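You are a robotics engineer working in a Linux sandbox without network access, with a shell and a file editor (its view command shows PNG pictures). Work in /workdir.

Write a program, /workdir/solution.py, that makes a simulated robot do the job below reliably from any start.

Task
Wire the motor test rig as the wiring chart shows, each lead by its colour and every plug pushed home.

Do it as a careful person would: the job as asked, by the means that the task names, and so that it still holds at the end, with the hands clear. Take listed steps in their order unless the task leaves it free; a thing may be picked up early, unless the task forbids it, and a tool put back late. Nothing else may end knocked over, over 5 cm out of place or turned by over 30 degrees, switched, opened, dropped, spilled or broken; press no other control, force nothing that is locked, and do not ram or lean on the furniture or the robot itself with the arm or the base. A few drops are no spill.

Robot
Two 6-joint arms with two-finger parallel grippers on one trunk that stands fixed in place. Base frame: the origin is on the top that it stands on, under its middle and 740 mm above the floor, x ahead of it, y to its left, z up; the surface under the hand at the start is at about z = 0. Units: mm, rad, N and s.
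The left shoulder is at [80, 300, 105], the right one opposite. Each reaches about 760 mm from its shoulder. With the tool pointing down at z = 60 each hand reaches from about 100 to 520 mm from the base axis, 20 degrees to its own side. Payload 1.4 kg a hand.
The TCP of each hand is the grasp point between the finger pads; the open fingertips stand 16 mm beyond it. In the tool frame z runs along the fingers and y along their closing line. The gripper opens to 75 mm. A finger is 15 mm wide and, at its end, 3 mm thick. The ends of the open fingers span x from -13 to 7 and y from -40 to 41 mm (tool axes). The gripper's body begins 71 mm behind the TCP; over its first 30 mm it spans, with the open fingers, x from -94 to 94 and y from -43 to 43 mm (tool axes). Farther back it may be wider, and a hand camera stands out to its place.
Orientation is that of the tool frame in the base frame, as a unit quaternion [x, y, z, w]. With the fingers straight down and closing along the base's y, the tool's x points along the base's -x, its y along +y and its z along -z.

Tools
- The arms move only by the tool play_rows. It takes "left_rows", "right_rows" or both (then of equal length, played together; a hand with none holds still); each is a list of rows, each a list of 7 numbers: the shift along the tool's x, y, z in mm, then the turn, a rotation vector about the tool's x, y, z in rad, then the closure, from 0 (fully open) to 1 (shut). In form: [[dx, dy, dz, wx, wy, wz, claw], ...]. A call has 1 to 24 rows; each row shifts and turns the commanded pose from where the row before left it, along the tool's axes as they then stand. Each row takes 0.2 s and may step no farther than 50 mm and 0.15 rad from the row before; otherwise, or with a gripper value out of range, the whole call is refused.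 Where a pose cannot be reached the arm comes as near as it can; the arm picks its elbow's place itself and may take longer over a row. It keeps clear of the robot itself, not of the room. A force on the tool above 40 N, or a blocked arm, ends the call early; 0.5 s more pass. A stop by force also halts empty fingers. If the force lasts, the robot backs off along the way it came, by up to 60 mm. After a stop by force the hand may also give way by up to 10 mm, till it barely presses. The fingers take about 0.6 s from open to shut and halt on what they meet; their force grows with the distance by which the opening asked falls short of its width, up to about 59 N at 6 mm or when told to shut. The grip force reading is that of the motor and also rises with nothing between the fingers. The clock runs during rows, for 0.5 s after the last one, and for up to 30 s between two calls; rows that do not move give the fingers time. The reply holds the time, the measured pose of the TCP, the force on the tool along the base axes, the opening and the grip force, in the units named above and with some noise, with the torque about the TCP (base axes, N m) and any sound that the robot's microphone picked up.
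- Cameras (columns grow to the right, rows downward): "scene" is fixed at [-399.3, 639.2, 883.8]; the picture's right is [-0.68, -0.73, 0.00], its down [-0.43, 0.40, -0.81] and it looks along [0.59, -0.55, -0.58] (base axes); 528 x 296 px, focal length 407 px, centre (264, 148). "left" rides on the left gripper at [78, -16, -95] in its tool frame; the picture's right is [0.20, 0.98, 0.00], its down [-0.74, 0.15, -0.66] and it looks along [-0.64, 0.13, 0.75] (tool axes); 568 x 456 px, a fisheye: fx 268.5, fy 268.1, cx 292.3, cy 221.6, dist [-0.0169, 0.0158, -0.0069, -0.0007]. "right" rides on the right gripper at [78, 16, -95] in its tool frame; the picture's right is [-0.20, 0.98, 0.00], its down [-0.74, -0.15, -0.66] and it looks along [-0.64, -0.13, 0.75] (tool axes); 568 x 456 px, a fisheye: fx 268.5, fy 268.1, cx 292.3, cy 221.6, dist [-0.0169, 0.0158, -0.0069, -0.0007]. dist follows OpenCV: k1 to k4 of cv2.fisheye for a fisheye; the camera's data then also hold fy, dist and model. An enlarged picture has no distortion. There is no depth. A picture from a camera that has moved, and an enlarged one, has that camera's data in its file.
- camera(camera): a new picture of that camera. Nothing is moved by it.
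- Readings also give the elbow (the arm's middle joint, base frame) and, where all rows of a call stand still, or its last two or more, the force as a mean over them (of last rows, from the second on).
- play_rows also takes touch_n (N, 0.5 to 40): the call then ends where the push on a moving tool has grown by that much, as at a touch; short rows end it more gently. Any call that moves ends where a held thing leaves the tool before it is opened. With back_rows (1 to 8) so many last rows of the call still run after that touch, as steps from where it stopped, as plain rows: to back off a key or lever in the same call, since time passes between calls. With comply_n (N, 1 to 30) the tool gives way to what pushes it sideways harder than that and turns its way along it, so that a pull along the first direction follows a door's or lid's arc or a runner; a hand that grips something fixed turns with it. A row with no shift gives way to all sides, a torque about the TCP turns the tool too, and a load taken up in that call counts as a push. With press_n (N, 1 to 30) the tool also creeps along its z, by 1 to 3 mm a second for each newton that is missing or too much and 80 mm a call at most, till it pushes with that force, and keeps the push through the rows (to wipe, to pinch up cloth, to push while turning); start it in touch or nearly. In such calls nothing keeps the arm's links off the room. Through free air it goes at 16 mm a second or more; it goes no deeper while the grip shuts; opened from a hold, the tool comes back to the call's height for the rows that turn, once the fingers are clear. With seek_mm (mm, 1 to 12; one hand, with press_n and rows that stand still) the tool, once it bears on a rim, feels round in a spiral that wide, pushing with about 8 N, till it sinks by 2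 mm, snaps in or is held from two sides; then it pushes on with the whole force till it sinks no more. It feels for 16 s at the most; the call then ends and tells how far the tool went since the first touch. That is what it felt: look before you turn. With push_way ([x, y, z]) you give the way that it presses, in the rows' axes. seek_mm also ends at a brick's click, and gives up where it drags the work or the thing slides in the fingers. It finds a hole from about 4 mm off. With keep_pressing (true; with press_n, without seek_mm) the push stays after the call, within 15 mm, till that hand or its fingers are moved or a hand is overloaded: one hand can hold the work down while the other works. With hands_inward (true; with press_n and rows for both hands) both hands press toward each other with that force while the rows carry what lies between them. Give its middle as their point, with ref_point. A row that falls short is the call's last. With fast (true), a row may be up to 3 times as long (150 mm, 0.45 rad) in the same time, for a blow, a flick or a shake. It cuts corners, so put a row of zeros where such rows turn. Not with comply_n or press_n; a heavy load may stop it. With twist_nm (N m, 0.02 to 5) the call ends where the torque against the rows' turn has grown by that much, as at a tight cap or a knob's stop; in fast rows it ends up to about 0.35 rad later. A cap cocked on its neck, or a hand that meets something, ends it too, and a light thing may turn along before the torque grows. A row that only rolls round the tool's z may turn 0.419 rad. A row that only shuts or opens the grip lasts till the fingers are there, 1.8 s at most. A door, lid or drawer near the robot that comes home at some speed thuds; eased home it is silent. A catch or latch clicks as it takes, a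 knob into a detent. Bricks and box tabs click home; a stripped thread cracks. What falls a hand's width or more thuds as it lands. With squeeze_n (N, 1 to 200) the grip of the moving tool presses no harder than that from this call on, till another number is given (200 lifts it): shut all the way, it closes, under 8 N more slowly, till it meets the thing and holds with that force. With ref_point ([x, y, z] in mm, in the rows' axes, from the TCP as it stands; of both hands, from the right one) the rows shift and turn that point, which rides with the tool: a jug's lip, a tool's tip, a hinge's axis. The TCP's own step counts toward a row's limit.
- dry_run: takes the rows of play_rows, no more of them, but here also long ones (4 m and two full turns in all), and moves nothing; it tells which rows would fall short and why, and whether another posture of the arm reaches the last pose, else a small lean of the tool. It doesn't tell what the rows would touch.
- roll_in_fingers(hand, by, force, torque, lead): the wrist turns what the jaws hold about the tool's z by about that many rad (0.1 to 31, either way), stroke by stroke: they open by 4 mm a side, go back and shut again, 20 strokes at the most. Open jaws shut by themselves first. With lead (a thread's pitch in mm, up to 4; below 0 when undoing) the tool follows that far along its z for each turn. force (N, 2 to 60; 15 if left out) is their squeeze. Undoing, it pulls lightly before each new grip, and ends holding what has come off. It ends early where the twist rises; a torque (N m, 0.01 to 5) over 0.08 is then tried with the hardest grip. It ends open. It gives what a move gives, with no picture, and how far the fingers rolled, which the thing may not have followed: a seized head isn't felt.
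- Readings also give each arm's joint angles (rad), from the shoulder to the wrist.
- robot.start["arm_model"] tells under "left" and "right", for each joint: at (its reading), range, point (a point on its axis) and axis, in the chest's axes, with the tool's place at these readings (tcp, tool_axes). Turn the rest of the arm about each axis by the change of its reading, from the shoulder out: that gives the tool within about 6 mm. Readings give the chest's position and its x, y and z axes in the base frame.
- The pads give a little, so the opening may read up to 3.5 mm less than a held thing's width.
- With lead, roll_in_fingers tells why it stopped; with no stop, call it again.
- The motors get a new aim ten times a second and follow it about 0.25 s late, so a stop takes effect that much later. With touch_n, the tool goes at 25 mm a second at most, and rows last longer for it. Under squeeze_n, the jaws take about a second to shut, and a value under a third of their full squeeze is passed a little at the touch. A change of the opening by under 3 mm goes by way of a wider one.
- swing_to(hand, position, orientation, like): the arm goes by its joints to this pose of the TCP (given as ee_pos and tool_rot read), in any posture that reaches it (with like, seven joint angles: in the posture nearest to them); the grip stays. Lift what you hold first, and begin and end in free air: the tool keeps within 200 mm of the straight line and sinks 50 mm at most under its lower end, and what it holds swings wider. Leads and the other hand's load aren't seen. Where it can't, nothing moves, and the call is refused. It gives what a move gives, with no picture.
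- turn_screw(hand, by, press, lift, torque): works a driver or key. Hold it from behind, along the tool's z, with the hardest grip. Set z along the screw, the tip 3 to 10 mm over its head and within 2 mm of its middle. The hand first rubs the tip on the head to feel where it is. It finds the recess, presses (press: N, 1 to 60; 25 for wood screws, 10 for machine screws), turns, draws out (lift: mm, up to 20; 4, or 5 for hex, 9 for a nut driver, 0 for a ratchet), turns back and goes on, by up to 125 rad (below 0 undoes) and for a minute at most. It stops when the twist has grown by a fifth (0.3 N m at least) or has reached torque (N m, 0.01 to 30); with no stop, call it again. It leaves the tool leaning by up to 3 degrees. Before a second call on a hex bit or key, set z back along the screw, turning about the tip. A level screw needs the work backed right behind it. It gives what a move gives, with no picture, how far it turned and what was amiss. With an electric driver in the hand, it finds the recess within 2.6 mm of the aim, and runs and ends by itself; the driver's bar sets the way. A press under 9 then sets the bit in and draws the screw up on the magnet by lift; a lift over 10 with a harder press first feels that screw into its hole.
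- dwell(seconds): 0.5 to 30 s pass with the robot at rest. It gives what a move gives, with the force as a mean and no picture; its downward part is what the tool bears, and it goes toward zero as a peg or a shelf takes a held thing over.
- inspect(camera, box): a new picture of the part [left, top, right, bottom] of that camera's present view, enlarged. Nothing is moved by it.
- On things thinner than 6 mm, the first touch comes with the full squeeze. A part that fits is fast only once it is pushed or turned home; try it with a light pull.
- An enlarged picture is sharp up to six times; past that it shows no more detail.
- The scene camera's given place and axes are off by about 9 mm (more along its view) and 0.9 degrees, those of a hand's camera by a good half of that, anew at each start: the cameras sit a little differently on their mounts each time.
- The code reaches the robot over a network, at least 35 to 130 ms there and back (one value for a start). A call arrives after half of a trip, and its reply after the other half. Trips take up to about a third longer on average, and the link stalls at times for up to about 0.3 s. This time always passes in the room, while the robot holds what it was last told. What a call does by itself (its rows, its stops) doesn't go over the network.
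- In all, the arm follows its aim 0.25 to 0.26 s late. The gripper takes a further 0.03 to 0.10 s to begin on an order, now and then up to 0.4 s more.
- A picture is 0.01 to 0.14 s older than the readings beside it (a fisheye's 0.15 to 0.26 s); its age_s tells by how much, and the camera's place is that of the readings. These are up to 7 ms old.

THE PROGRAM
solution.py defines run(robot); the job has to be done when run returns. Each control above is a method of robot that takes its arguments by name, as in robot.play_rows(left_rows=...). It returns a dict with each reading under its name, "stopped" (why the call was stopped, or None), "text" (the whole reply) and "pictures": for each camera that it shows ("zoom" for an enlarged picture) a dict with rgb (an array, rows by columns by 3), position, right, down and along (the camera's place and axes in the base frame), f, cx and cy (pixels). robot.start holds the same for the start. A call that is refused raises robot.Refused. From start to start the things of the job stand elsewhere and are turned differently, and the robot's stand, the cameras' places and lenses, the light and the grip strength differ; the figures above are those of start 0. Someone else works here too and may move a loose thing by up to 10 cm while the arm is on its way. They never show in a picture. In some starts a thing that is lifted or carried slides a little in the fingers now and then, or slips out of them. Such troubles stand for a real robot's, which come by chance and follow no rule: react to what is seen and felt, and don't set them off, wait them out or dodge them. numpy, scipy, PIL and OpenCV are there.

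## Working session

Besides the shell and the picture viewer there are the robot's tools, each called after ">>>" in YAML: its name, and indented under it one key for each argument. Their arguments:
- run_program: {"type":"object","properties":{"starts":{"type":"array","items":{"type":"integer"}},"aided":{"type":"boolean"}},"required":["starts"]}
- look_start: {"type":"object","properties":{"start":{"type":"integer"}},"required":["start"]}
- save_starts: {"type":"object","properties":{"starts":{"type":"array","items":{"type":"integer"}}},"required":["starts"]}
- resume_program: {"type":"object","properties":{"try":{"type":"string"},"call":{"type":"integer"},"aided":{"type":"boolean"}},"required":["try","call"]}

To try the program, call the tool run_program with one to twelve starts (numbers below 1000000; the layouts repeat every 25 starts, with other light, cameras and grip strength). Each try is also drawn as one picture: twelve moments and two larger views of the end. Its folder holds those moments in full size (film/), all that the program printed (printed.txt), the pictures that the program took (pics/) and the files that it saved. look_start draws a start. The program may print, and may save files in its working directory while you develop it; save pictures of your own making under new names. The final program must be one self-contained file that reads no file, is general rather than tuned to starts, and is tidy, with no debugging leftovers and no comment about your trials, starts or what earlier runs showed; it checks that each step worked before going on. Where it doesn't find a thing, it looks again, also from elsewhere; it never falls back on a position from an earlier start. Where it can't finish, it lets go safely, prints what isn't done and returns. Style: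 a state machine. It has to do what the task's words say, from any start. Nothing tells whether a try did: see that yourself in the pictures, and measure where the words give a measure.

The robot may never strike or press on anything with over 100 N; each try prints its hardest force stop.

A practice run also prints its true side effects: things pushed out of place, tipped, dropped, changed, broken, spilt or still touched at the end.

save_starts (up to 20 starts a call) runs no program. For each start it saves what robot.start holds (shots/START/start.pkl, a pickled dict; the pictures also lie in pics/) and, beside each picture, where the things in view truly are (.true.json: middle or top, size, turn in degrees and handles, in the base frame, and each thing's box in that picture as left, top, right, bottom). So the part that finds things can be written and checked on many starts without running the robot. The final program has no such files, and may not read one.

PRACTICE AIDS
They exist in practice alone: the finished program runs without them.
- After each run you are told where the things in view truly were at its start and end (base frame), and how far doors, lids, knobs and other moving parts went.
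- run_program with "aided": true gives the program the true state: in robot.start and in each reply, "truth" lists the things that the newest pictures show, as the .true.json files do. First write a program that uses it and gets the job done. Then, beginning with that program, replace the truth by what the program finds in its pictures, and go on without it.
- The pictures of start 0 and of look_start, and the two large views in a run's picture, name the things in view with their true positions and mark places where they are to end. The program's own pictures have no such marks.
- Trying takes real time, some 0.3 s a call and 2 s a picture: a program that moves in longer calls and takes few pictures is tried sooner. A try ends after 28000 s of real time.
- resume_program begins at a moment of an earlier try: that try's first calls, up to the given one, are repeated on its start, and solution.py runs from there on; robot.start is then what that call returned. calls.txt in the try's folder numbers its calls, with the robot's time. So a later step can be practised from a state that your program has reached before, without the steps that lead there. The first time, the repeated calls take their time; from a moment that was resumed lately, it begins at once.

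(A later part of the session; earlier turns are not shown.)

```bash
cd /workdir && cat src/c_plug.py
```

```text
# ---------------------------------------------------------------- the plugs

TINTS = {  # (log R/G, log B/G) of each lead, less that of the table
    "red": (0.85, 0.17), "orange": (0.37, -0.45), "yellow": (-0.03, -0.8),
    "green": (-0.75, -0.25), "blue": (-0.6, 0.83), "black": (-0.17, 0.28),
}


class Shape:
    """A kind of plug.  Its frame sits in the body's front face, x along the pin, z up."""

    def __init__(self, section, body, pin, boot):
        self.body, self.pin, self.boot = body, pin, boot
        self.half = np.max(section)
        circle = np.array([(np.cos(a), np.sin(a)) for a in np.arange(12) * np.pi / 6])
        self.parts = [np.array([(x, y, z) for x, ring in rings for y, z in ring]) for rings in (
            [(0, section), (-body, section)],
            [(-body, 4.0 * circle), (-body - boot, 3.0 * circle)],
            [(-body - boot, 2.2 * circle), (-body - boot - 30, 6 * circle)])]


def section(half, flat):
    return np.array([(a * y, b * z) for y, z in ((half, flat), (flat, half)) for a in (-1, 1) for b in (-1, 1)])


BANANA = Shape(section(5.5, 2.28), body=25.8, pin=14.0, boot=10.0)
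BLADE = Shape(section(6.0, 5.2), body=24.7, pin=7.0, boot=10.0)


def shape_of(colour):
    return BLADE if colour == "orange" else BANANA


def tint_of(rgb):
    """Log R/G, log B/G and log brightness."""
    level = np.log(rgb + 8)
    return np.stack([level[..., 0] - level[..., 1], level[..., 2] - level[..., 1], level.mean(-1)], -1)


def table_tint(view):
    """The tint of the bare table in front of the rig, or None if too little of it shows."""
    xs, ys = np.meshgrid(np.arange(-260, -15, 6.0), view.camera.p[1] + np.arange(-150, 150, 6.0))
    points = view.camera.inv()(np.c_[xs.ravel(), ys.ravel(), np.zeros(xs.size)])
    tints = tint_of(sample(view.image, view.pixel(points))[view.shows(points)])
    tints = tints[(tints[:, 0] > 0) & (tints[:, 0] < 0.45) & (tints[:, 1] < -0.05) & (tints[:, 1] > -0.6)]
    return np.median(tints, 0) if len(tints) > 60 else None


def find_colours(view, table):
    """Marks in a picture where each lead's colour shows.  table is the tint of the bare table."""
    tint = tint_of(view.image) - table
    hue, level = tint[..., :2], tint[..., 2]
    names = [name for name in TINTS if name != "black"]
    share = hue @ unit([TINTS[name] for name in names]).T.astype(np.float32)
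    vivid = (view.image / np.exp([table[0], 0, table[1]]).astype(np.float32)).std(2)
    inner = vivid > 0.5 * cv2.dilate(vivid, np.ones((5, 5)))
    masks = {name: (share.argmax(-1) == k) & (share[..., k] > (0.5 if name == "blue" else 0.4) * np.hypot(*TINTS[name]))
             for k, name in enumerate(names)}
    for name in ("orange", "yellow"):
        masks[name] &= inner
    masks["orange"] = cv2.morphologyEx(masks["orange"].astype(np.uint8), cv2.MORPH_OPEN, np.ones((2, 2)), anchor=(0, 0)) > 0
    grey, window = view.image.mean(2), np.ones((5, 5))
    fringe = cv2.dilate((masks["blue"] | masks["green"]).astype(np.uint8), window) > 0
    fringe |= grey > 0.6 * cv2.erode(grey, window) + 0.4 * cv2.dilate(grey, window) + 6
    dip = cv2.morphologyEx(level, cv2.MORPH_BLACKHAT, np.ones((9, 9)))
    masks["black"] = (np.linalg.norm(hue - TINTS["black"], axis=-1) < np.where(dip > 0.35, 0.27, 0.22)) & (level < -0.25) & ~fringe
    view.masks = {name: cv2.GaussianBlur(mask.astype(np.float32), (0, 0), 0.6) * view.clear for name, mask in masks.items()}
    leads = sum(view.masks.values())
    view.hidden = {name: np.maximum(leads - mask, 1 - view.clear) for name, mask in view.masks.items()}


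def lying(x, y, heading, shape):
    return Pose([x, y, shape.half], turn(heading * Z))


def outline(shape, eye):
    """Points on the plug's outline as seen from eye (plug frame): place, outward normal, tangent."""
    axes = np.linalg.svd(-(eye + shape.body / 2 * X)[None])[2]

    def flat(points):
        seen = (points - eye) @ axes.T
        return (seen[:, 1:] / np.abs(seen[:, :1]) * 100).astype(np.float32)

    hulls = [part[cv2.convexHull(flat(part), returnPoints=False)[:, 0]] for part in shape.parts]
    rims, rows = [flat(hull) for hull in hulls], []
    for k, hull in enumerate(hulls[:2]):
        for a, b in zip(hull, np.roll(hull, -1, 0)):
            tangent = unit(b - a)
            normal = unit(np.cross(tangent, a - eye))
            normal *= np.sign(normal @ (a - hull.mean(0)))
            count = int(np.linalg.norm(np.cross(b - a, unit(a - eye))) / 0.9)
            for t in (np.arange(count) + 1) / (count + 1):
                point = a + t * (b - a)
                beside = flat((point + 0.8 * normal)[None])[0].tolist()
                if all(cv2.pointPolygonTest(rim, beside, False) < 0 for j, rim in enumerate(rims) if j != k):
                    rows.append((point, normal, tangent))
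    return np.array(rows).transpose(1, 0, 2)


def match_outline(view, colour, in_camera, reach):
    """Looks up to reach mm to either side of each outline point for the end of the plug's colour."""
    points, normals, tangents = outline(shape_of(colour), in_camera.inv().p)
    pixels, normal, scale = view.across(in_camera(points), normals @ in_camera.R.T, tangents @ in_camera.R.T)
    offsets = (reach * scale + 2)[:, None] * np.linspace(-1, 1, 61)
    lines = pixels[:, None] + offsets[..., None] * normal[:, None]
    level, clear = sample(view.masks[colour], lines), sample(1 - view.hidden[colour], lines) > 0.8
    falls = (level[:, :-1] >= 0.5) & (level[:, 1:] < 0.5) & clear[:, :-1] & clear[:, 1:]
    row, best = np.arange(len(points)), np.where(falls, np.abs(offsets[:, 1:]), np.inf).argmin(1)
    between = (level[row, best] - 0.5) / np.maximum(level[row, best] - level[row, best + 1], 1e-6)
    found = pixels + (offsets[row, best] + between * (offsets[:, 1] - offsets[:, 0]))[:, None] * normal
    good = falls.any(1)
    return points[good], found[good], normal[good], scale[good], int(clear[:, 30].sum())


def fit_plug(sights, colour, guess, sigma, reaches=(4, 2.5, 1.5, 1.0)):
    """Fits a plug to pictures, each with its camera's pose.  sigma tells how far (plug axes) it may be from the guess.

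    Gives the pose, the share of the outline in view that fits, and the number of points that do.
    """
    nudge, prior = np.zeros(6), np.diag(1 / np.square(sigma))

    def placed(d=0):
        return guess * Pose().nudged(nudge + d)

    for reach in reaches:
        matches = [match_outline(view, colour, camera.inv() * placed(), reach) for view, camera in sights]

        def misses(d):
            return np.concatenate([((view.pixel((camera.inv() * placed(d))(points)) - found) * normal).sum(1) / scale
                                   for (view, camera), (points, found, normal, scale, _) in zip(sights, matches)])

        miss, J = jacobian(misses, POSE_STEPS)
        doubt = np.hypot(0.25, 0.5 / np.concatenate([match[3] for match in matches]))
        step = np.zeros(6)
        for slack in np.geomspace(reach, reach / 4, 6):
            weights = 1 / (1 + (miss + J @ step) ** 2 / (doubt ** 2 + slack ** 2)) ** 2 / (1.5 * doubt) ** 2
            step = np.linalg.solve(J.T @ (weights[:, None] * J) + prior, -J.T @ (weights * miss) - prior @ nudge)
        nudge = nudge + step
    fitting = int((np.abs(miss + J @ step) < 2 * doubt).sum())
    return placed(), fitting / max(1, sum(match[4] for match in matches)), fitting


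def likeness(views, colour, middles, axes):
    """How much the pictures look like a plug whose body has each of these middles and axes, from 0 to 1."""
    shape = shape_of(colour)
    end, side = shape.body / 2, shape.half
    groups = [[(a, b) for a in np.linspace(3 - end, end - 3, 5) for b in (1.8 - side, 0, side - 1.8)],
              [(a, b) for a in np.linspace(3 - end, end - 3, 4) for b in (-side - 3, side + 3)],
              [(a, b) for a in (0, 3) for b in (-3.5, -1.5, 1.5, 3.5)],
              [(-end - a, 0) for a in (6, 9, 12, 15)],
              [(-end - a, b) for a in (12, 16) for b in (-5.5, 5.5)]]
    offsets, ends = np.concatenate(groups), np.cumsum([len(group) for group in groups])
    total, weight = 0, 0.1
    for view in views:
        sight = unit(middles - view.camera.p)
        sideways = np.cross(axes, sight)
        overhang = side * np.abs((sight * axes).sum(1)) / np.maximum(np.linalg.norm(sideways, axis=1), 0.3)
        along = np.tile(offsets[:, 0], (len(middles), 1))
        along[:, ends[1]:ends[2]] += end + 2.5 + overhang[:, None]
        points = middles[:, None] + along[..., None] * axes[:, None] + offsets[:, 1, None] * unit(sideways)[:, None]
        index = view.index(points)
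        shown, own = 1 - view.hidden[colour][index], view.masks[colour][index]
        body, _, _, boot, _ = (part.mean(1) for part in np.split(np.minimum(1, own + 1 - shown), ends[:-1], axis=1))
        _, flank, front, _, waist = (part.mean(1) for part in np.split(own, ends[:-1], axis=1))
        seen = shown[:, :ends[0]].mean(1) ** 2 * ~backdrop(view, middles, colour)
        total, weight = total + seen * body * (1 - flank) * (1 - front) * (0.4 + 0.6 * boot) * (1 - 0.6 * waist), weight + seen
    return total / weight


def backdrop(view, points, colour):
    """Whether the rig, where it shows behind these points, has this colour itself."""
    eye = view.camera.p
    behind = eye + (points - eye) * (-eye[0] / np.maximum(points[:, :1] - eye[0], 1e-3))
    alike = np.full(len(points), colour == "black")
    for first, last, _, paint in BOXES:
        alike |= (paint == colour) & (first - 40 < -behind[:, 1]) & (-behind[:, 1] < last + 40)
    return alike & (behind[:, 2] > -3)


def settle(views, colour, guess):
    """A plug's pose from pictures and the share of its outline that fits.  One that nearly lies flat is taken to."""
    shape, sights = shape_of(colour), [(view, view.camera) for view in views]
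    plug, share, _ = fit_plug(sights, colour, guess, [3, 3, 3, 0.01, 0.15, 0.2], (3.5, 2, 1.2))
    if plug(-shape.body / 2 * X)[2] < shape.half + 2 and abs(plug.slope) < 0.14:
        plug, share, _ = fit_plug(sights, colour, lying(*plug.p[:2], plug.heading, shape), [2, 2, 0.1, 0.01, 0.01, 0.1], (2, 1.2))
    return plug, share


class Scene:
    """Where the leads are in space: the cells that no picture shows bare and two show in a lead's colour."""

    CELL, BARE = 2.5, 64
    AXES = np.array([turn(heading * Z) @ turn(-slope * Y) @ X for heading in np.arange(36) * np.pi / 18
                     for slope in np.radians([0, -14, 14, -30, 30, -50, 50])])

    def __init__(self, views, low, high):
        self.views, self.clouds, self.middle = views, {}, (low[1] + high[1]) / 2
        cells = np.mgrid[tuple(slice(a, b, self.CELL) for a, b in zip(low, high))].reshape(3, -1).T
        codes = np.zeros((0, len(cells)), np.uint8)
        for view in views:
            code = sum(cv2.dilate((view.masks[name] > 0.4).astype(np.uint8), np.ones((3, 3))) << k for k, name in enumerate(TINTS))
            codes = np.vstack([codes, (np.where(code, code, self.BARE) * view.clear).astype(np.uint8)[view.index(cells)]])
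            cells, codes = cells[codes[-1] != self.BARE], codes[:, codes[-1] != self.BARE]
        for k, colour in enumerate(TINTS):
            votes = (codes >> k & 1).astype(bool)
            cloud, votes = cells[votes.sum(0) > 1], votes[:, votes.sum(0) > 1]
            merit, needed = (40.0 * votes.sum(0) - cloud[:, 2] + 100).astype(np.float32), np.zeros(len(cloud), bool)
            for view, vote in zip(views, votes):  # a cell counts if it is the likeliest cause of some pixel
                best, index = np.zeros(view.clear.shape, np.float32), view.index(cloud)
                np.maximum.at(best, index, merit * vote)
                vote &= ~backdrop(view, cloud, colour)
                needed |= vote & (merit > cv2.dilate(best, np.ones((3, 3)))[index] - 11)
            self.clouds[colour] = cloud[needed & (votes.sum(0) > 1) & (cloud[:, 0] < -6) & (cloud[:, 1] < TRAY_EDGE)]

    def taken(self, points):
        """How surely some lead is at each of these points: no picture may show it bare."""
        leads = [np.where(view.clear[index] > 0, sum(mask[index] for mask in view.masks.values()), 1)
                 for view in self.views for index in [view.index(points)]]
        return np.clip(np.min(leads, 0), 0, 1)

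    def plugs(self, colour, wanted):
        """Scores and poses of what looks like a loose plug of this colour, the best first."""
        shape, cloud, girth = shape_of(colour), self.clouds[colour], 0
        for view in self.views:
            inside = cv2.distanceTransform((view.masks[colour] > 0.5).astype(np.uint8), cv2.DIST_L2, 3)
            width = inside[view.index(cloud)] * np.linalg.norm(cloud - view.camera.p, axis=1) / view.focal[0]
            girth = np.maximum(girth, width * ~backdrop(view, cloud, colour))
        middles = cloud[(girth > 4) & (girth < 11) & ((cloud[:, 0] < -45) | (cloud[:, 2] < 30))]
        if not len(middles):
            return []
        stout, middles = cKDTree(cloud[girth > 3]), middles[::len(middles) // 500 + 1]
        middles, axes = np.repeat(middles, len(self.AXES), 0), np.tile(self.AXES, (len(middles), 1))
        for reach in (-7, 7):
            within = stout.query(middles + reach * axes, distance_upper_bound=2.5)[0] < np.inf
            middles, axes = middles[within], axes[within]
        scores, found = likeness(self.views, colour, middles, axes) * (1 - 0.15 * np.abs(axes[:, 2])), []
        while len(found) <= wanted and scores.max(initial=0) > 0.35 and sum(score > 0.75 for score, _ in found) < wanted:
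            best = scores.argmax()
            plug, share = settle(self.views, colour, pointing(middles[best] + shape.body / 2 * axes[best], axes[best]))
            middle = plug(-shape.body / 2 * X)
            if all(np.linalg.norm(middle - other(-shape.body / 2 * X)) > 9 for _, other in found):
                found.append((max(scores[best], *likeness(self.views, colour, middle[None], plug.R.T[:1])) * (0.5 + 0.5 * share), plug))
            scores[np.linalg.norm(middles - middles[best], axis=1) < 6] = 0
            scores[(np.abs(plug.inv()(middles) + shape.body / 2 * X) < (shape.body, shape.half + 3, 14)).all(1)] = 0
        return sorted(found, key=lambda hit: -hit[0])

    def trace(self, colour, plug, length):
        """Follows the cable from a plug for up to so many mm, in points 5 mm apart."""
        shape, cloud = shape_of(colour), self.clouds[colour]
        line, direction = [plug(-(shape.body + shape.boot) * X)], -plug.R[:, 0]
        while 5 * len(line) < length:
            offsets = (cloud - line[-1]) * (1, 1, 0.7)
            distance = np.linalg.norm(offsets, axis=1)
            ahead = offsets @ direction / np.maximum(distance, 1e-6)
            for reach, cone in ((13, 0.6), (26, 0.75), (48, 0.8)):
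                near = (distance > 5) & (distance < reach) & (ahead > cone)
                if near.sum() > 2:
                    break
            else:
                break
            pull = np.exp((ahead[near] - 1) / 0.15) @ unit(cloud[near] - line[-1])
            direction = unit(0.25 * direction + unit(pull))
            line.append(line[-1] + 5 * direction)
        return np.array(line)
```

```bash
cd /workdir && cat src/d_model.py src/e_arm.py
```

```text
# ---------------------------------------------------------------- where a hand truly is

MIN_EDGE_POINTS = 25


class HandModel:
    """Kalman filter over the rig's place, the joints' offsets and sag, the camera's seat, and a local rest."""

    RIG, OFFSETS, SAG, SEAT, LOCAL = slice(0, 3), slice(3, 9), slice(9, 12), slice(12, 18), slice(18, 24)
    LOCAL_SPREAD = np.diag(np.array([1.2] * 3 + [0.005] * 3) ** 2)
    PLAY = np.diag(np.array([0.4] * 3 + [0.0015] * 3) ** 2)
    RIG_SPREAD = np.array([100, 100, 0.2])
    STEPS = [0.05, 0.05, 1e-4] + [1e-4] * 9 + POSE_STEPS * 2

    def __init__(self, chain, nominal_seat):
        self.chain, self.nominal_seat = chain, nominal_seat
        self.state = np.zeros(24)
        self.state[self.SAG] = np.radians([-0.7, -1.4, -0.3])
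        sigma = np.r_[self.RIG_SPREAD, [0.05] * 6, [0.009] * 3, [4.0] * 3, [0.011] * 3, np.zeros(6)]
        self.spread = np.diag(sigma ** 2)
        self.spread[self.LOCAL, self.LOCAL] = self.LOCAL_SPREAD
        self.last_look = None

    def tool(self, read, q, d=0):
        """The tool in the rig frame, from its pose and joint angles as read."""
        state = self.state + d
        nominal, J = self.chain.forward(q)
        bent = q + state[self.OFFSETS]
        bent[1:4] += state[self.SAG] * J[2, 1:4] / 400
        rig = Pose([state[0], state[1], 0], turn(state[2] * Z))
        return (rig.inv() * self.chain.forward(bent)[0] * nominal.inv() * read).nudged(state[self.LOCAL])

    def seat(self, d=0):
        """The camera in the tool frame."""
        return self.nominal_seat.nudged((self.state + d)[self.SEAT])

    def reading_for(self, goal, q=None, margin=0.0):
        """The pose and joint angles that will be read with the tool at goal, and by how much the arm falls short."""
        read = Pose([self.state[0], self.state[1], 0], turn(self.state[2] * Z)) * goal
        for _ in range(3):
            q, _ = self.chain.inverse(read, q, margin)
            read = read * self.tool(read, q).inv() * goal
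        return (read, *self.chain.inverse(read, q, margin))

    def travel(self, read):
        """Forgets the local rest as the hand gets away from where it last looked."""
        if self.last_look is not None:
            way = read.minus(self.last_look)
            way = np.linalg.norm(way[:3]) + 200 * np.linalg.norm(way[3:])
            keep = np.exp(-way / 400)
            self.state[self.LOCAL] *= keep
            self.spread[self.LOCAL] *= keep
            self.spread[:, self.LOCAL] *= keep
            self.spread[self.LOCAL, self.LOCAL] += (1 - keep ** 2) * self.LOCAL_SPREAD + min(1, 0.2 + way / 5) * self.PLAY
        self.last_look = read

    def learn(self, misses, weight, rounds=3):
        """Takes in a measurement: misses(d) is what the state, changed by d, leaves unexplained."""
        change, prior = np.zeros(len(self.state)), np.linalg.inv(self.spread)
        for _ in range(rounds):
            miss, J = jacobian(lambda d: misses(change + d), self.STEPS)
            spread = np.linalg.inv(prior + J.T @ weight @ J)
            change = change - spread @ (J.T @ weight @ miss + prior @ change)
        self.state, self.spread = self.state + change, (spread + spread.T) / 2

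    def place_rig(self, place):
        """Starts afresh from a rough place of the rig in the base frame."""
        self.state[self.RIG] = place
        self.spread[self.RIG], self.spread[:, self.RIG] = 0, 0
        self.spread[self.RIG, self.RIG] = np.diag(self.RIG_SPREAD ** 2)

    def follow(self, views, q, afresh=False):
        """Learns from the jacks in pictures from one place and tells how many of their edge points fit."""
        view = views[0]
        read = view.as_read * self.nominal_seat.inv()
        self.travel(read)

        def camera(d=0):
            return self.tool(read, q, d) * self.seat(d)

        if afresh:
            guess = search_rig(view)
            if guess is None:
                return 0
            heading = (view.as_read * guess.inv()).heading
            self.place_rig([*(view.as_read.p - turn(heading * Z) @ guess.p)[:2], heading])
            spread, reaches = np.diag(np.array([6] * 3 + [0.03] * 3) ** 2), (4, 2, 1.2)
        else:
            guess = camera()
            J = jacobian(lambda d: camera(d).minus(guess), self.STEPS)[1]
            spread = 4 * J @ self.spread @ J.T
            vague = np.sqrt(np.trace(spread[:3, :3]) + 200 ** 2 * np.trace(spread[3:, 3:]))
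            reaches = np.geomspace(np.clip(0.7 * vague, 3, 12), 1.2, 4)
        nudge, weight, fitting = fit_rig(views, guess, spread, reaches)
        if fitting >= MIN_EDGE_POINTS:
            seen, pull = guess.nudged(nudge), np.linalg.solve(spread, nudge)
            beyond = np.linalg.solve(weight + 1e-6 * np.linalg.inv(spread), pull)
            self.learn(lambda d: camera(d).minus(seen) - beyond, weight)
        return fitting


# ---------------------------------------------------------------- one arm

FULL_OPENING = 75.0
SLOW = 12  # mm a row: a stop by force then comes well under 100 N
FINGER = [np.array(part, float) for part in (  # convex parts of the finger on +y, when shut, in the tool frame
    [(7, 0, 16), (7, 3.4, 16), (-1, 0, 14.5), (-1, 3, 14.5), (-9, 0, 7), (-22, 0, -9), (-22, 6, -9), (7, 0, -9), (7, 8, -9)],
    [(-22, 0, -9), (-22, 6, -9), (7, 0, -9), (7, 8, -9), (8, 25.5, -54), (8, 25.5, -75), (8, 0, -75), (-65, 0, -75), (-50, 25, -75)])]
FINGERTIP = np.array([6, 1.7, 16])
PALM = np.array([(x, y, z) for x in (0, -90) for y in (-62, 62) for z in (-70, -135)], float)
CAMERA_HOUSING = np.array([(x, y, z) for x in (40, 94) for y in (-40, 40) for z in (-75, -125)], float)
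STIFFNESS = np.array([300, 330, 330, 11, 11, 11]) * 1000.0  # of the joints, N mm per rad


def hand_parts(opening):
    return [(part + opening / 2 * Y) * (1, side, 1) for part in FINGER for side in (-1, 1)] + [PALM]


class Arm:
    """Moves one hand in the rig frame and takes its pictures."""

    def __init__(self, robot, hand):
        self.robot, self.hand, self.reply = robot, hand, robot.start
        self.side = 1 if hand == "left" else -1
        chain = Chain(robot.start["arm_model"][hand], np.array(robot.start["chest position"], float))
        self.model = HandModel(chain, self.read.inv() * View(robot.start["pictures"][hand]).as_read)
        self.aim = self.read  # what would be read if nothing held the hand back
        self.closure = 0.0
        self.table = None  # the bare table's tint in this hand's pictures
        self.clicked = False

    def reading(self, name):
        return self.reply[f"{self.hand}_{name}"]

    @property
    def read(self):
        return Pose(self.reading("ee_pos"), Rotation.from_quat(self.reading("tool_rot")).as_matrix())

    @property
    def q(self):
        return np.array(self.reading("joint angles"), float)[self.model.chain.joints]

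    @property
    def width(self):
        return self.reading("gripper_width")

    @property
    def tool(self):
        return self.model.tool(self.read, self.q)

    def reaches(self, *goals, margin=0.04):
        return all(self.model.reading_for(goal, margin=margin)[2] < 1 for goal in goals)

    def steer(self, *aims, step=35, rest=1):
        """Takes the aim through these poses of the base frame.  Tells whether it got there without a stop."""
        rows = []
        for aim in aims:
            way = aim.minus(self.aim)
            count = max(1, int(np.ceil(max(np.linalg.norm(way[:3]) / step, np.linalg.norm(way[3:]) / 0.13))))
            for _ in range(count):
                rows.append(np.r_[way[:3] @ self.aim.R, way[3:] @ self.aim.R] / count)
                self.aim = self.aim.nudged(way / count)
        rows = [[float(v) for v in (*row, self.closure)] for row in rows + [np.zeros(6)] * rest]
        for first in range(0, len(rows), 24):
            self.reply = self.robot.play_rows(**{f"{self.hand}_rows": rows[first:first + 24]})
            self.clicked |= any(line.startswith("heard") and ("snap" in line or "click" in line)
                                for line in self.reply["text"].splitlines())
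            if self.reply["stopped"]:
                self.aim = self.read
                return False
        return True

    def move(self, *goals, **pace):
        """Goes through these tool poses in straight lines."""
        aims = [self.model.reading_for(goal, self.q)[0] for goal in goals]
        if not self.steer(*aims, **pace):
            return False
        if self.trailing() > 1.3:  # the arm has dodged itself, which shifts its command for good
            self.aim = self.read
            return self.steer(aims[-1], **pace)
        return True

    def trailing(self):
        """How far the hand is from its aim, as a share of what friction and sag explain."""
        lag = self.read.minus(self.aim)
        return max(np.linalg.norm(lag[:3]) / 10, np.linalg.norm(lag[3:]) / 0.06)

    def correct(self, *goals, step=SLOW):
        """Goes to tool poses nearby, making up for how far the hand trails its aim."""
        self.aim = self.aim.nudged(self.read.minus(self.aim) / max(1, self.trailing()))
        return self.steer(*(self.model.reading_for(goal, self.q)[0] for goal in goals), step=step)

    def bear(self, goal, force, point, step=4):
        """Aims so that the soft joints, with the tool at goal, exert this force at this point."""
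        reading, q, _ = self.model.reading_for(goal, self.q)
        into_base = reading.R @ goal.R.T
        pose, J = self.model.chain.forward(q)
        torques = J.T @ np.r_[into_base @ force, into_base @ np.cross(point - goal.p, force)]
        return self.steer(self.model.chain.forward(q + torques / STIFFNESS)[0] * pose.inv() * reading, step=step)

    def open_to(self, opening):
        """Sets the opening for the moves that follow."""
        self.closure = float(np.clip(1 - opening / FULL_OPENING, 0, 1))

    def grip(self, opening):
        self.open_to(opening)
        return self.steer(rest=3)

    def find_fingertips(self, views):
        """Learns the camera's seat from the open fingertips, seen against different places of the table."""
        view = views[0]
        grey = np.max([v.image.mean(2) / np.median(v.image.mean(2)[v.clear > 0]) for v in views], 0)
        down, found = hand_pose([0, 0, 0], 0, 30).R.T @ -Z, []
        tips = [(FINGERTIP + self.width / 2 * Y) * (1, side, 1) for side in (-1, 1)]
        for tip in tips:
            guess, lower = view.pixel(self.model.seat().inv()([tip, tip + down]))
            along, per_mm = unit(lower - guess), np.linalg.norm(lower - guess)
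            a, b = np.mgrid[-30:16:0.1, -22:22:0.1] * per_mm
            pixels = guess + a[..., None] * along + b[..., None] * (-along[1], along[0])
            patch = sample(grey.astype(np.float32), pixels)
            dark, light = np.percentile(patch[:200], 10), np.percentile(patch[200:], 60)
            labels = cv2.connectedComponents((patch < 0.55 * dark + 0.45 * light).astype(np.uint8))[1]
            if light < 1.5 * dark or not labels[:40].any():
                return False
            finger = labels == np.bincount(labels[:40].ravel())[1:].argmax() + 1
            last = np.flatnonzero(finger.any(1)).max()
            columns = np.flatnonzero(finger[max(0, last - 12)])
            if last > len(finger) - 5 or not 15 < np.ptp(columns) < 70:
                return False
            found.append(pixels[last, int(round(columns.mean()))])

        def misses(d):
            return (view.pixel(self.model.seat(d).inv()(tips)) - found).ravel()

        miss, J = jacobian(misses, self.model.STEPS)
        if miss @ np.linalg.solve(J @ self.model.spread @ J.T + np.eye(4), miss) > 25:
            return False
        self.model.learn(misses, np.eye(4) / 0.5 ** 2)
        return True

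    def enlarge(self, wide, point, size):
        """An enlarged picture of so many mm around a point in the camera's axes."""
        half = min(size / 2 * wide.focal[0] / np.linalg.norm(point), 200)
        rows, columns = wide.clear.shape
        u, v = np.clip(wide.pixel(point), half + 1, (columns - half - 1, rows - half - 1))
        box = [int(round(value)) for value in (u - half, v - half, u + half, v + half)]
        return View(self.robot.inspect(camera=self.hand, box=box)["pictures"]["zoom"])

    def look(self, point=None, size=70, plugs=(), afresh=False):
        """A wide picture and, with a point of the rig frame, an enlarged one.  They tell the hand where it is.

        plugs are the convex parts (rig frame) of what stands before the jacks.
        """
        into_camera, seat = (self.tool * self.model.seat()).inv(), self.model.seat().inv()
        hand = [seat(part) for part in hand_parts(self.width)]
        views = [View(self.robot.camera(camera=self.hand)["pictures"][self.hand]).without(hand, 2.0)]
        if point is not None:
            views.append(self.enlarge(views[0], into_camera(point), size).without(hand, 0.5))
        covers = [into_camera(part) for part in plugs]
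        fitting = self.model.follow([view.without(covers, 1.5) for view in views], self.q, afresh)
        tool = self.model.tool(views[0].as_read * self.model.nominal_seat.inv(), self.q)
        for view in views:
            view.camera, view.fitting = tool * self.model.seat(), fitting
        tint = table_tint(views[0])
        self.table = self.table if tint is None else tint
        if self.table is not None:
            for view in views:
                find_colours(view, self.table)
        return views
```

```bash
cd /workdir && cat src/f_plan.py
```

```text
# ---------------------------------------------------------------- planning

WIRING = {  # the chart: each lead's left and right jack
    "red": ("supply +", "controller +"), "black": ("supply -", "controller -"),
    "orange": ("tester OUT", "controller IN"), "yellow": ("controller A", "motor 1"),
    "blue": ("controller B", "motor 3"), "green": ("controller C", "motor 2"),
}
LEAD_OF = {jack: colour for colour, jacks in WIRING.items() for jack in jacks}
FAR_APART = [(a, b) for a in ("black", "red", "orange") for b in ("blue", "green", "yellow")]  # too far to stay linked
CABLE_LENGTH = dict.fromkeys(WIRING, 430.0) | {"orange": 310.0}
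OPENING = 19.0
RIG_BLOCKS = [((0, -last, 0), (120, -first, top)) for first, last, top, _ in BOXES] + [
    ((0, -BOARD_ENDS[1], 0), (130, -BOARD_ENDS[0], 13)),  # board
    ((15, -480, 0), (120, -90, 102)),  # knob and cooling fins
    ((8, -645, 0), (110, -575, 135)),  # motor
    ((110, -700, 0), (200, 50, 400)),  # chart
    ((-200, TRAY_EDGE + 4, 0), (0, 300, 30))]  # tray
HAND_POINTS = np.vstack([filled(part) for part in hand_parts(OPENING) + [CAMERA_HOUSING]])
STANCES = [(abs(pitch - 33) / 10 + abs(wrap(np.radians(2 * yaw))) * 3 + 4 * (abs(yaw) > 90), pitch, yaw)
           for pitch in (33, 39, 22, 6) for yaw in (0, -15, 15, -30, 30, 180)]

Grasp = collections.namedtuple("Grasp", "cost tool on_body to_plug_in")


class Plug:
    """A loose plug: its pose, the scene that showed it, and its cable as far as that could be followed."""

    def __init__(self, colour, pose, scene):
        self.colour, self.shape, self.pose, self.scene = colour, shape_of(colour), pose, scene
        self.line = scene.trace(colour, pose, CABLE_LENGTH[colour] / 2)

    @property
    def middle(self):
        return self.pose(-20 * X)


def seated_pose(jack, roll=0.0):
    return Pose(jack_point(jack), turn(np.radians(roll) * X))


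def staged_pose(jack, roll):
    """Where a plug is held to be looked at against the bare table."""
    return Pose(jack_point(jack) + (-80, 0, 16), turn(np.radians(20) * Y) @ turn(np.radians(roll) * X))


def grip_at(handle, pitch, yaw):
    """The tool's pose with the fingertips just under this place of a lead."""
    hand = hand_pose([0, 0, 0], np.degrees(handle.heading) + yaw, pitch)
    return hand.shifted((*handle.p[:2], max(0.8, handle.p[2] - 4.7)) - hand.R @ (FINGERTIP * (1, 0, 1)))


def between_fingers(held):
    """Where a plug (tool frame) comes to lie as the fingers shut on it."""
    along, across = unit(held.R[:, 0] * (1, 0, 1)), np.sign(held.R[1, 1]) * Y
    return Pose(held.p * (1, 0, 1), np.transpose([along, across, np.cross(along, across)]))


def clearance(tool, seated):
    """The least distance from the hand to the rig and to the plugs in these jacks."""
    blocks = RIG_BLOCKS + [(jack_point(jack) - (46, 5, 6), jack_point(jack) + (0, 5, 6)) for jack in seated]
    low, high = np.array(blocks).transpose(1, 0, 2)
    points = tool(HAND_POINTS)[:, None]
    return np.linalg.norm(np.maximum(0, np.maximum(low - points, points - high)), axis=2).min()


def surroundings(plug, scene, seated):
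    """Points of all the leads but this plug and the start of its cable."""
    own = np.vstack([plug.pose(np.outer(np.arange(-36, 15, 3), X)), plug.line[:12]])
    clouds = [cloud[cKDTree(own).query(cloud)[0] > 12] if colour in (plug.colour, "black") else cloud
              for colour, cloud in scene.clouds.items()]
    stubs = [jack_point(jack) - np.outer(np.arange(0, 60, 1.0), X) for jack in seated]
    return np.vstack(clouds + stubs)


def hindrance(tool, half, scene, others):
    """How much other leads are in the way of the fingers as they shut on something of this half width."""
    tip, across = tool(FINGERTIP * (1, 0, 1)), tool.R[:, 1]
    a, b, up = np.meshgrid(np.arange(-4, 9, 2.0), np.arange(half + 2.5, OPENING / 2 + 3, 1.0), (1.5, 6))
    offsets = a[..., None] * np.cross(across, Z) + up[..., None] * Z
    low = sum(scene.taken(tip + offsets + side * b[..., None] * across).max(-1).mean() for side in (-1, 1))
    x, y, z = tool.inv()(others).T
    within = (x < 10) & (x > np.interp(-z, (-16, -7, 9, 75), (-3, -11, -24, -67))) & (np.abs(y) < OPENING / 2 + 2) & (z > -45)
    on_top = within & (z < 16) & (others[:, 2] > tip[2] + 8) & (others[:, 2] < tip[2] + 18) & (np.abs(y) < half)
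    return 40 * low + min(6, 0.5 * on_top.sum()) + min(2.5, 0.05 * (within & (others[:, 2] >= tip[2] + 18)).sum())


def way_past(tool, others):
    """The sidestep with which the shut fingertips come down past the cables that hang over a grip."""
    tip = tool(FINGERTIP * (1, 0, 1) - 3 * X)
    over = others[others[:, 2] > tip[2] + 15]
    steps = [a * np.cross(tool.R[:, 1], Z) + b * tool.R[:, 1] for a in (0, -9, 9) for b in (0, -7, 7, -13, 13)]
    return min(steps, key=lambda step: 0.02 * np.linalg.norm(step) + np.exp(-((over - tip - step)[:, :2] ** 2).sum(1) / 30).sum())


def way_out(plug, tool, others):
    """How far to draw a gripped plug back, along the table, before nothing lies over its front."""
    x, y, z = plug.pose.inv()(others).T
    over = x[(np.abs(y) < 8) & (z > 6) & (x > (plug.pose.inv() * tool)(FINGERTIP)[0]) & (x < plug.shape.pin + 2)]
    return plug.shape.pin + 6 - np.sort(over)[2] if len(over) > 5 else 0


def way_in(arm, held, jack, seated, room=3.0):
    """How far to roll a plug held like this so that the arm can push it home, or None if it cannot."""
    for roll in (0,) if LEAD_OF[jack] == "orange" else (0, 12, 22, 32):
        home = seated_pose(jack, -arm.side * roll) * held.inv()
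        if clearance(home, set(seated) - {jack}) > room and arm.reaches(home, home.shifted(-30 * X), margin=0.07):
            return -arm.side * roll
    return None


def way_to_grasp(arm, plug, jack, seated, scene):
    """This arm's best grasp on a plug or, failing that, on its cable.  jack is where it is to go at once, if anywhere."""
    shape, others, best = plug.shape, surroundings(plug, scene, seated), None
    handles = [(0.25 * (back - 6), plug.pose * Pose((back - shape.body) * X), shape.half) for back in (6, 9, 13, 17, 21)]
    handles += [(7 + 0.2 * k, pointing(plug.line[k], plug.line[k - 1] - plug.line[k + 1]), 2.2)
                for k in range(1, min(10, len(plug.line) - 1), 2)]

    @functools.cache
    def in_reach(pitch, yaw, on_body):
        tool = grip_at(handles[0 if on_body else -1][1], pitch, yaw)
        return arm.reaches(tool, tool.shifted(50 * Z))

    for cost, handle, half, pitch, yaw in sorted(((a + b, handle, half, pitch, yaw) for a, handle, half in handles
                                                  for b, pitch, yaw in STANCES), key=lambda option: option[0]):
        if best and cost >= best.cost:
            break
        tool, on_body = grip_at(handle, pitch, yaw), half == shape.half
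        cost += hindrance(tool, half, scene, others)
        if best and cost >= best.cost or not in_reach(pitch, yaw, on_body) \
                or min(clearance(tool.shifted(up * Z), seated) for up in (0, 15, 30, 45)) < 2:
            continue
        roll = way_in(arm, between_fingers(tool.inv() * plug.pose), jack, seated, 6) if jack and on_body and abs(yaw) < 90 else None
        cost += 5 * bool(jack) if roll is None else abs(roll) / 20
        if not best or cost < best.cost:
            best = Grasp(cost, tool, on_body, roll is not None)
    return best


def blocks(jack, point):
    """Whether a plug gripped at this point would be out of the fingers' reach once the jack is taken."""
    return abs(point[1] - jack_point(jack)[1]) < 24 and point[0] > -105


def cable_between(first, second, length):
    """Roughly where the cable between two plugs will lie."""
    t = np.linspace(0, 1, 40)[:, None]
    for bow in np.arange(0, 300, 15.0):
        a, b, c, d = first(-36 * X), first(-(36 + bow) * X), second(-(36 + bow) * X), second(-36 * X)
        curve = (1 - t) ** 3 * a + 3 * t * (1 - t) * ((1 - t) * b + t * c) + t ** 3 * d
        if np.linalg.norm(np.diff(curve, axis=0), axis=1).sum() > length:
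            break
    return curve[:, :2]


def crossings(first, second):
    """Where two lines cross, seen from above: the index on each, and the sign with the first one on top."""
    a, b = first[:-1, None, :2], second[None, :-1, :2]
    u, v = first[1:, None, :2] - a, second[None, 1:, :2] - b

    def cross(p, q):
        return p[..., 0] * q[..., 1] - p[..., 1] * q[..., 0]

    area = cross(u, v) + 1e-9
    s, t = cross(b - a, v) / area, cross(b - a, u) / area
    return [(i, j, int(np.sign(area[i, j]))) for i, j in np.argwhere((s >= 0) & (s < 1) & (t >= 0) & (t < 1))]


def windings(views, colours, lines):
    """For each of two leads, the sum of the signs of the crossings where it is on top.

    A lead that is wired first winds no more round the other than the other lay over it, so the two
    come apart if either sum is nil.
    """
    sums = [0, 0]
    for i, j, sign in crossings(*lines):
        covered = []
        for line, k, other in ((lines[0], i, colours[1]), (lines[1], j, colours[0])):
            points = np.linspace(line[max(0, k - 1)], line[min(len(line) - 1, k + 2)], 25)
            covered.append(sum(view.masks[other][view.index(points)].sum() for view in views))
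        top = int(covered[0] > covered[1])
        sums[top] += -sign if top else sign
    return sums
```

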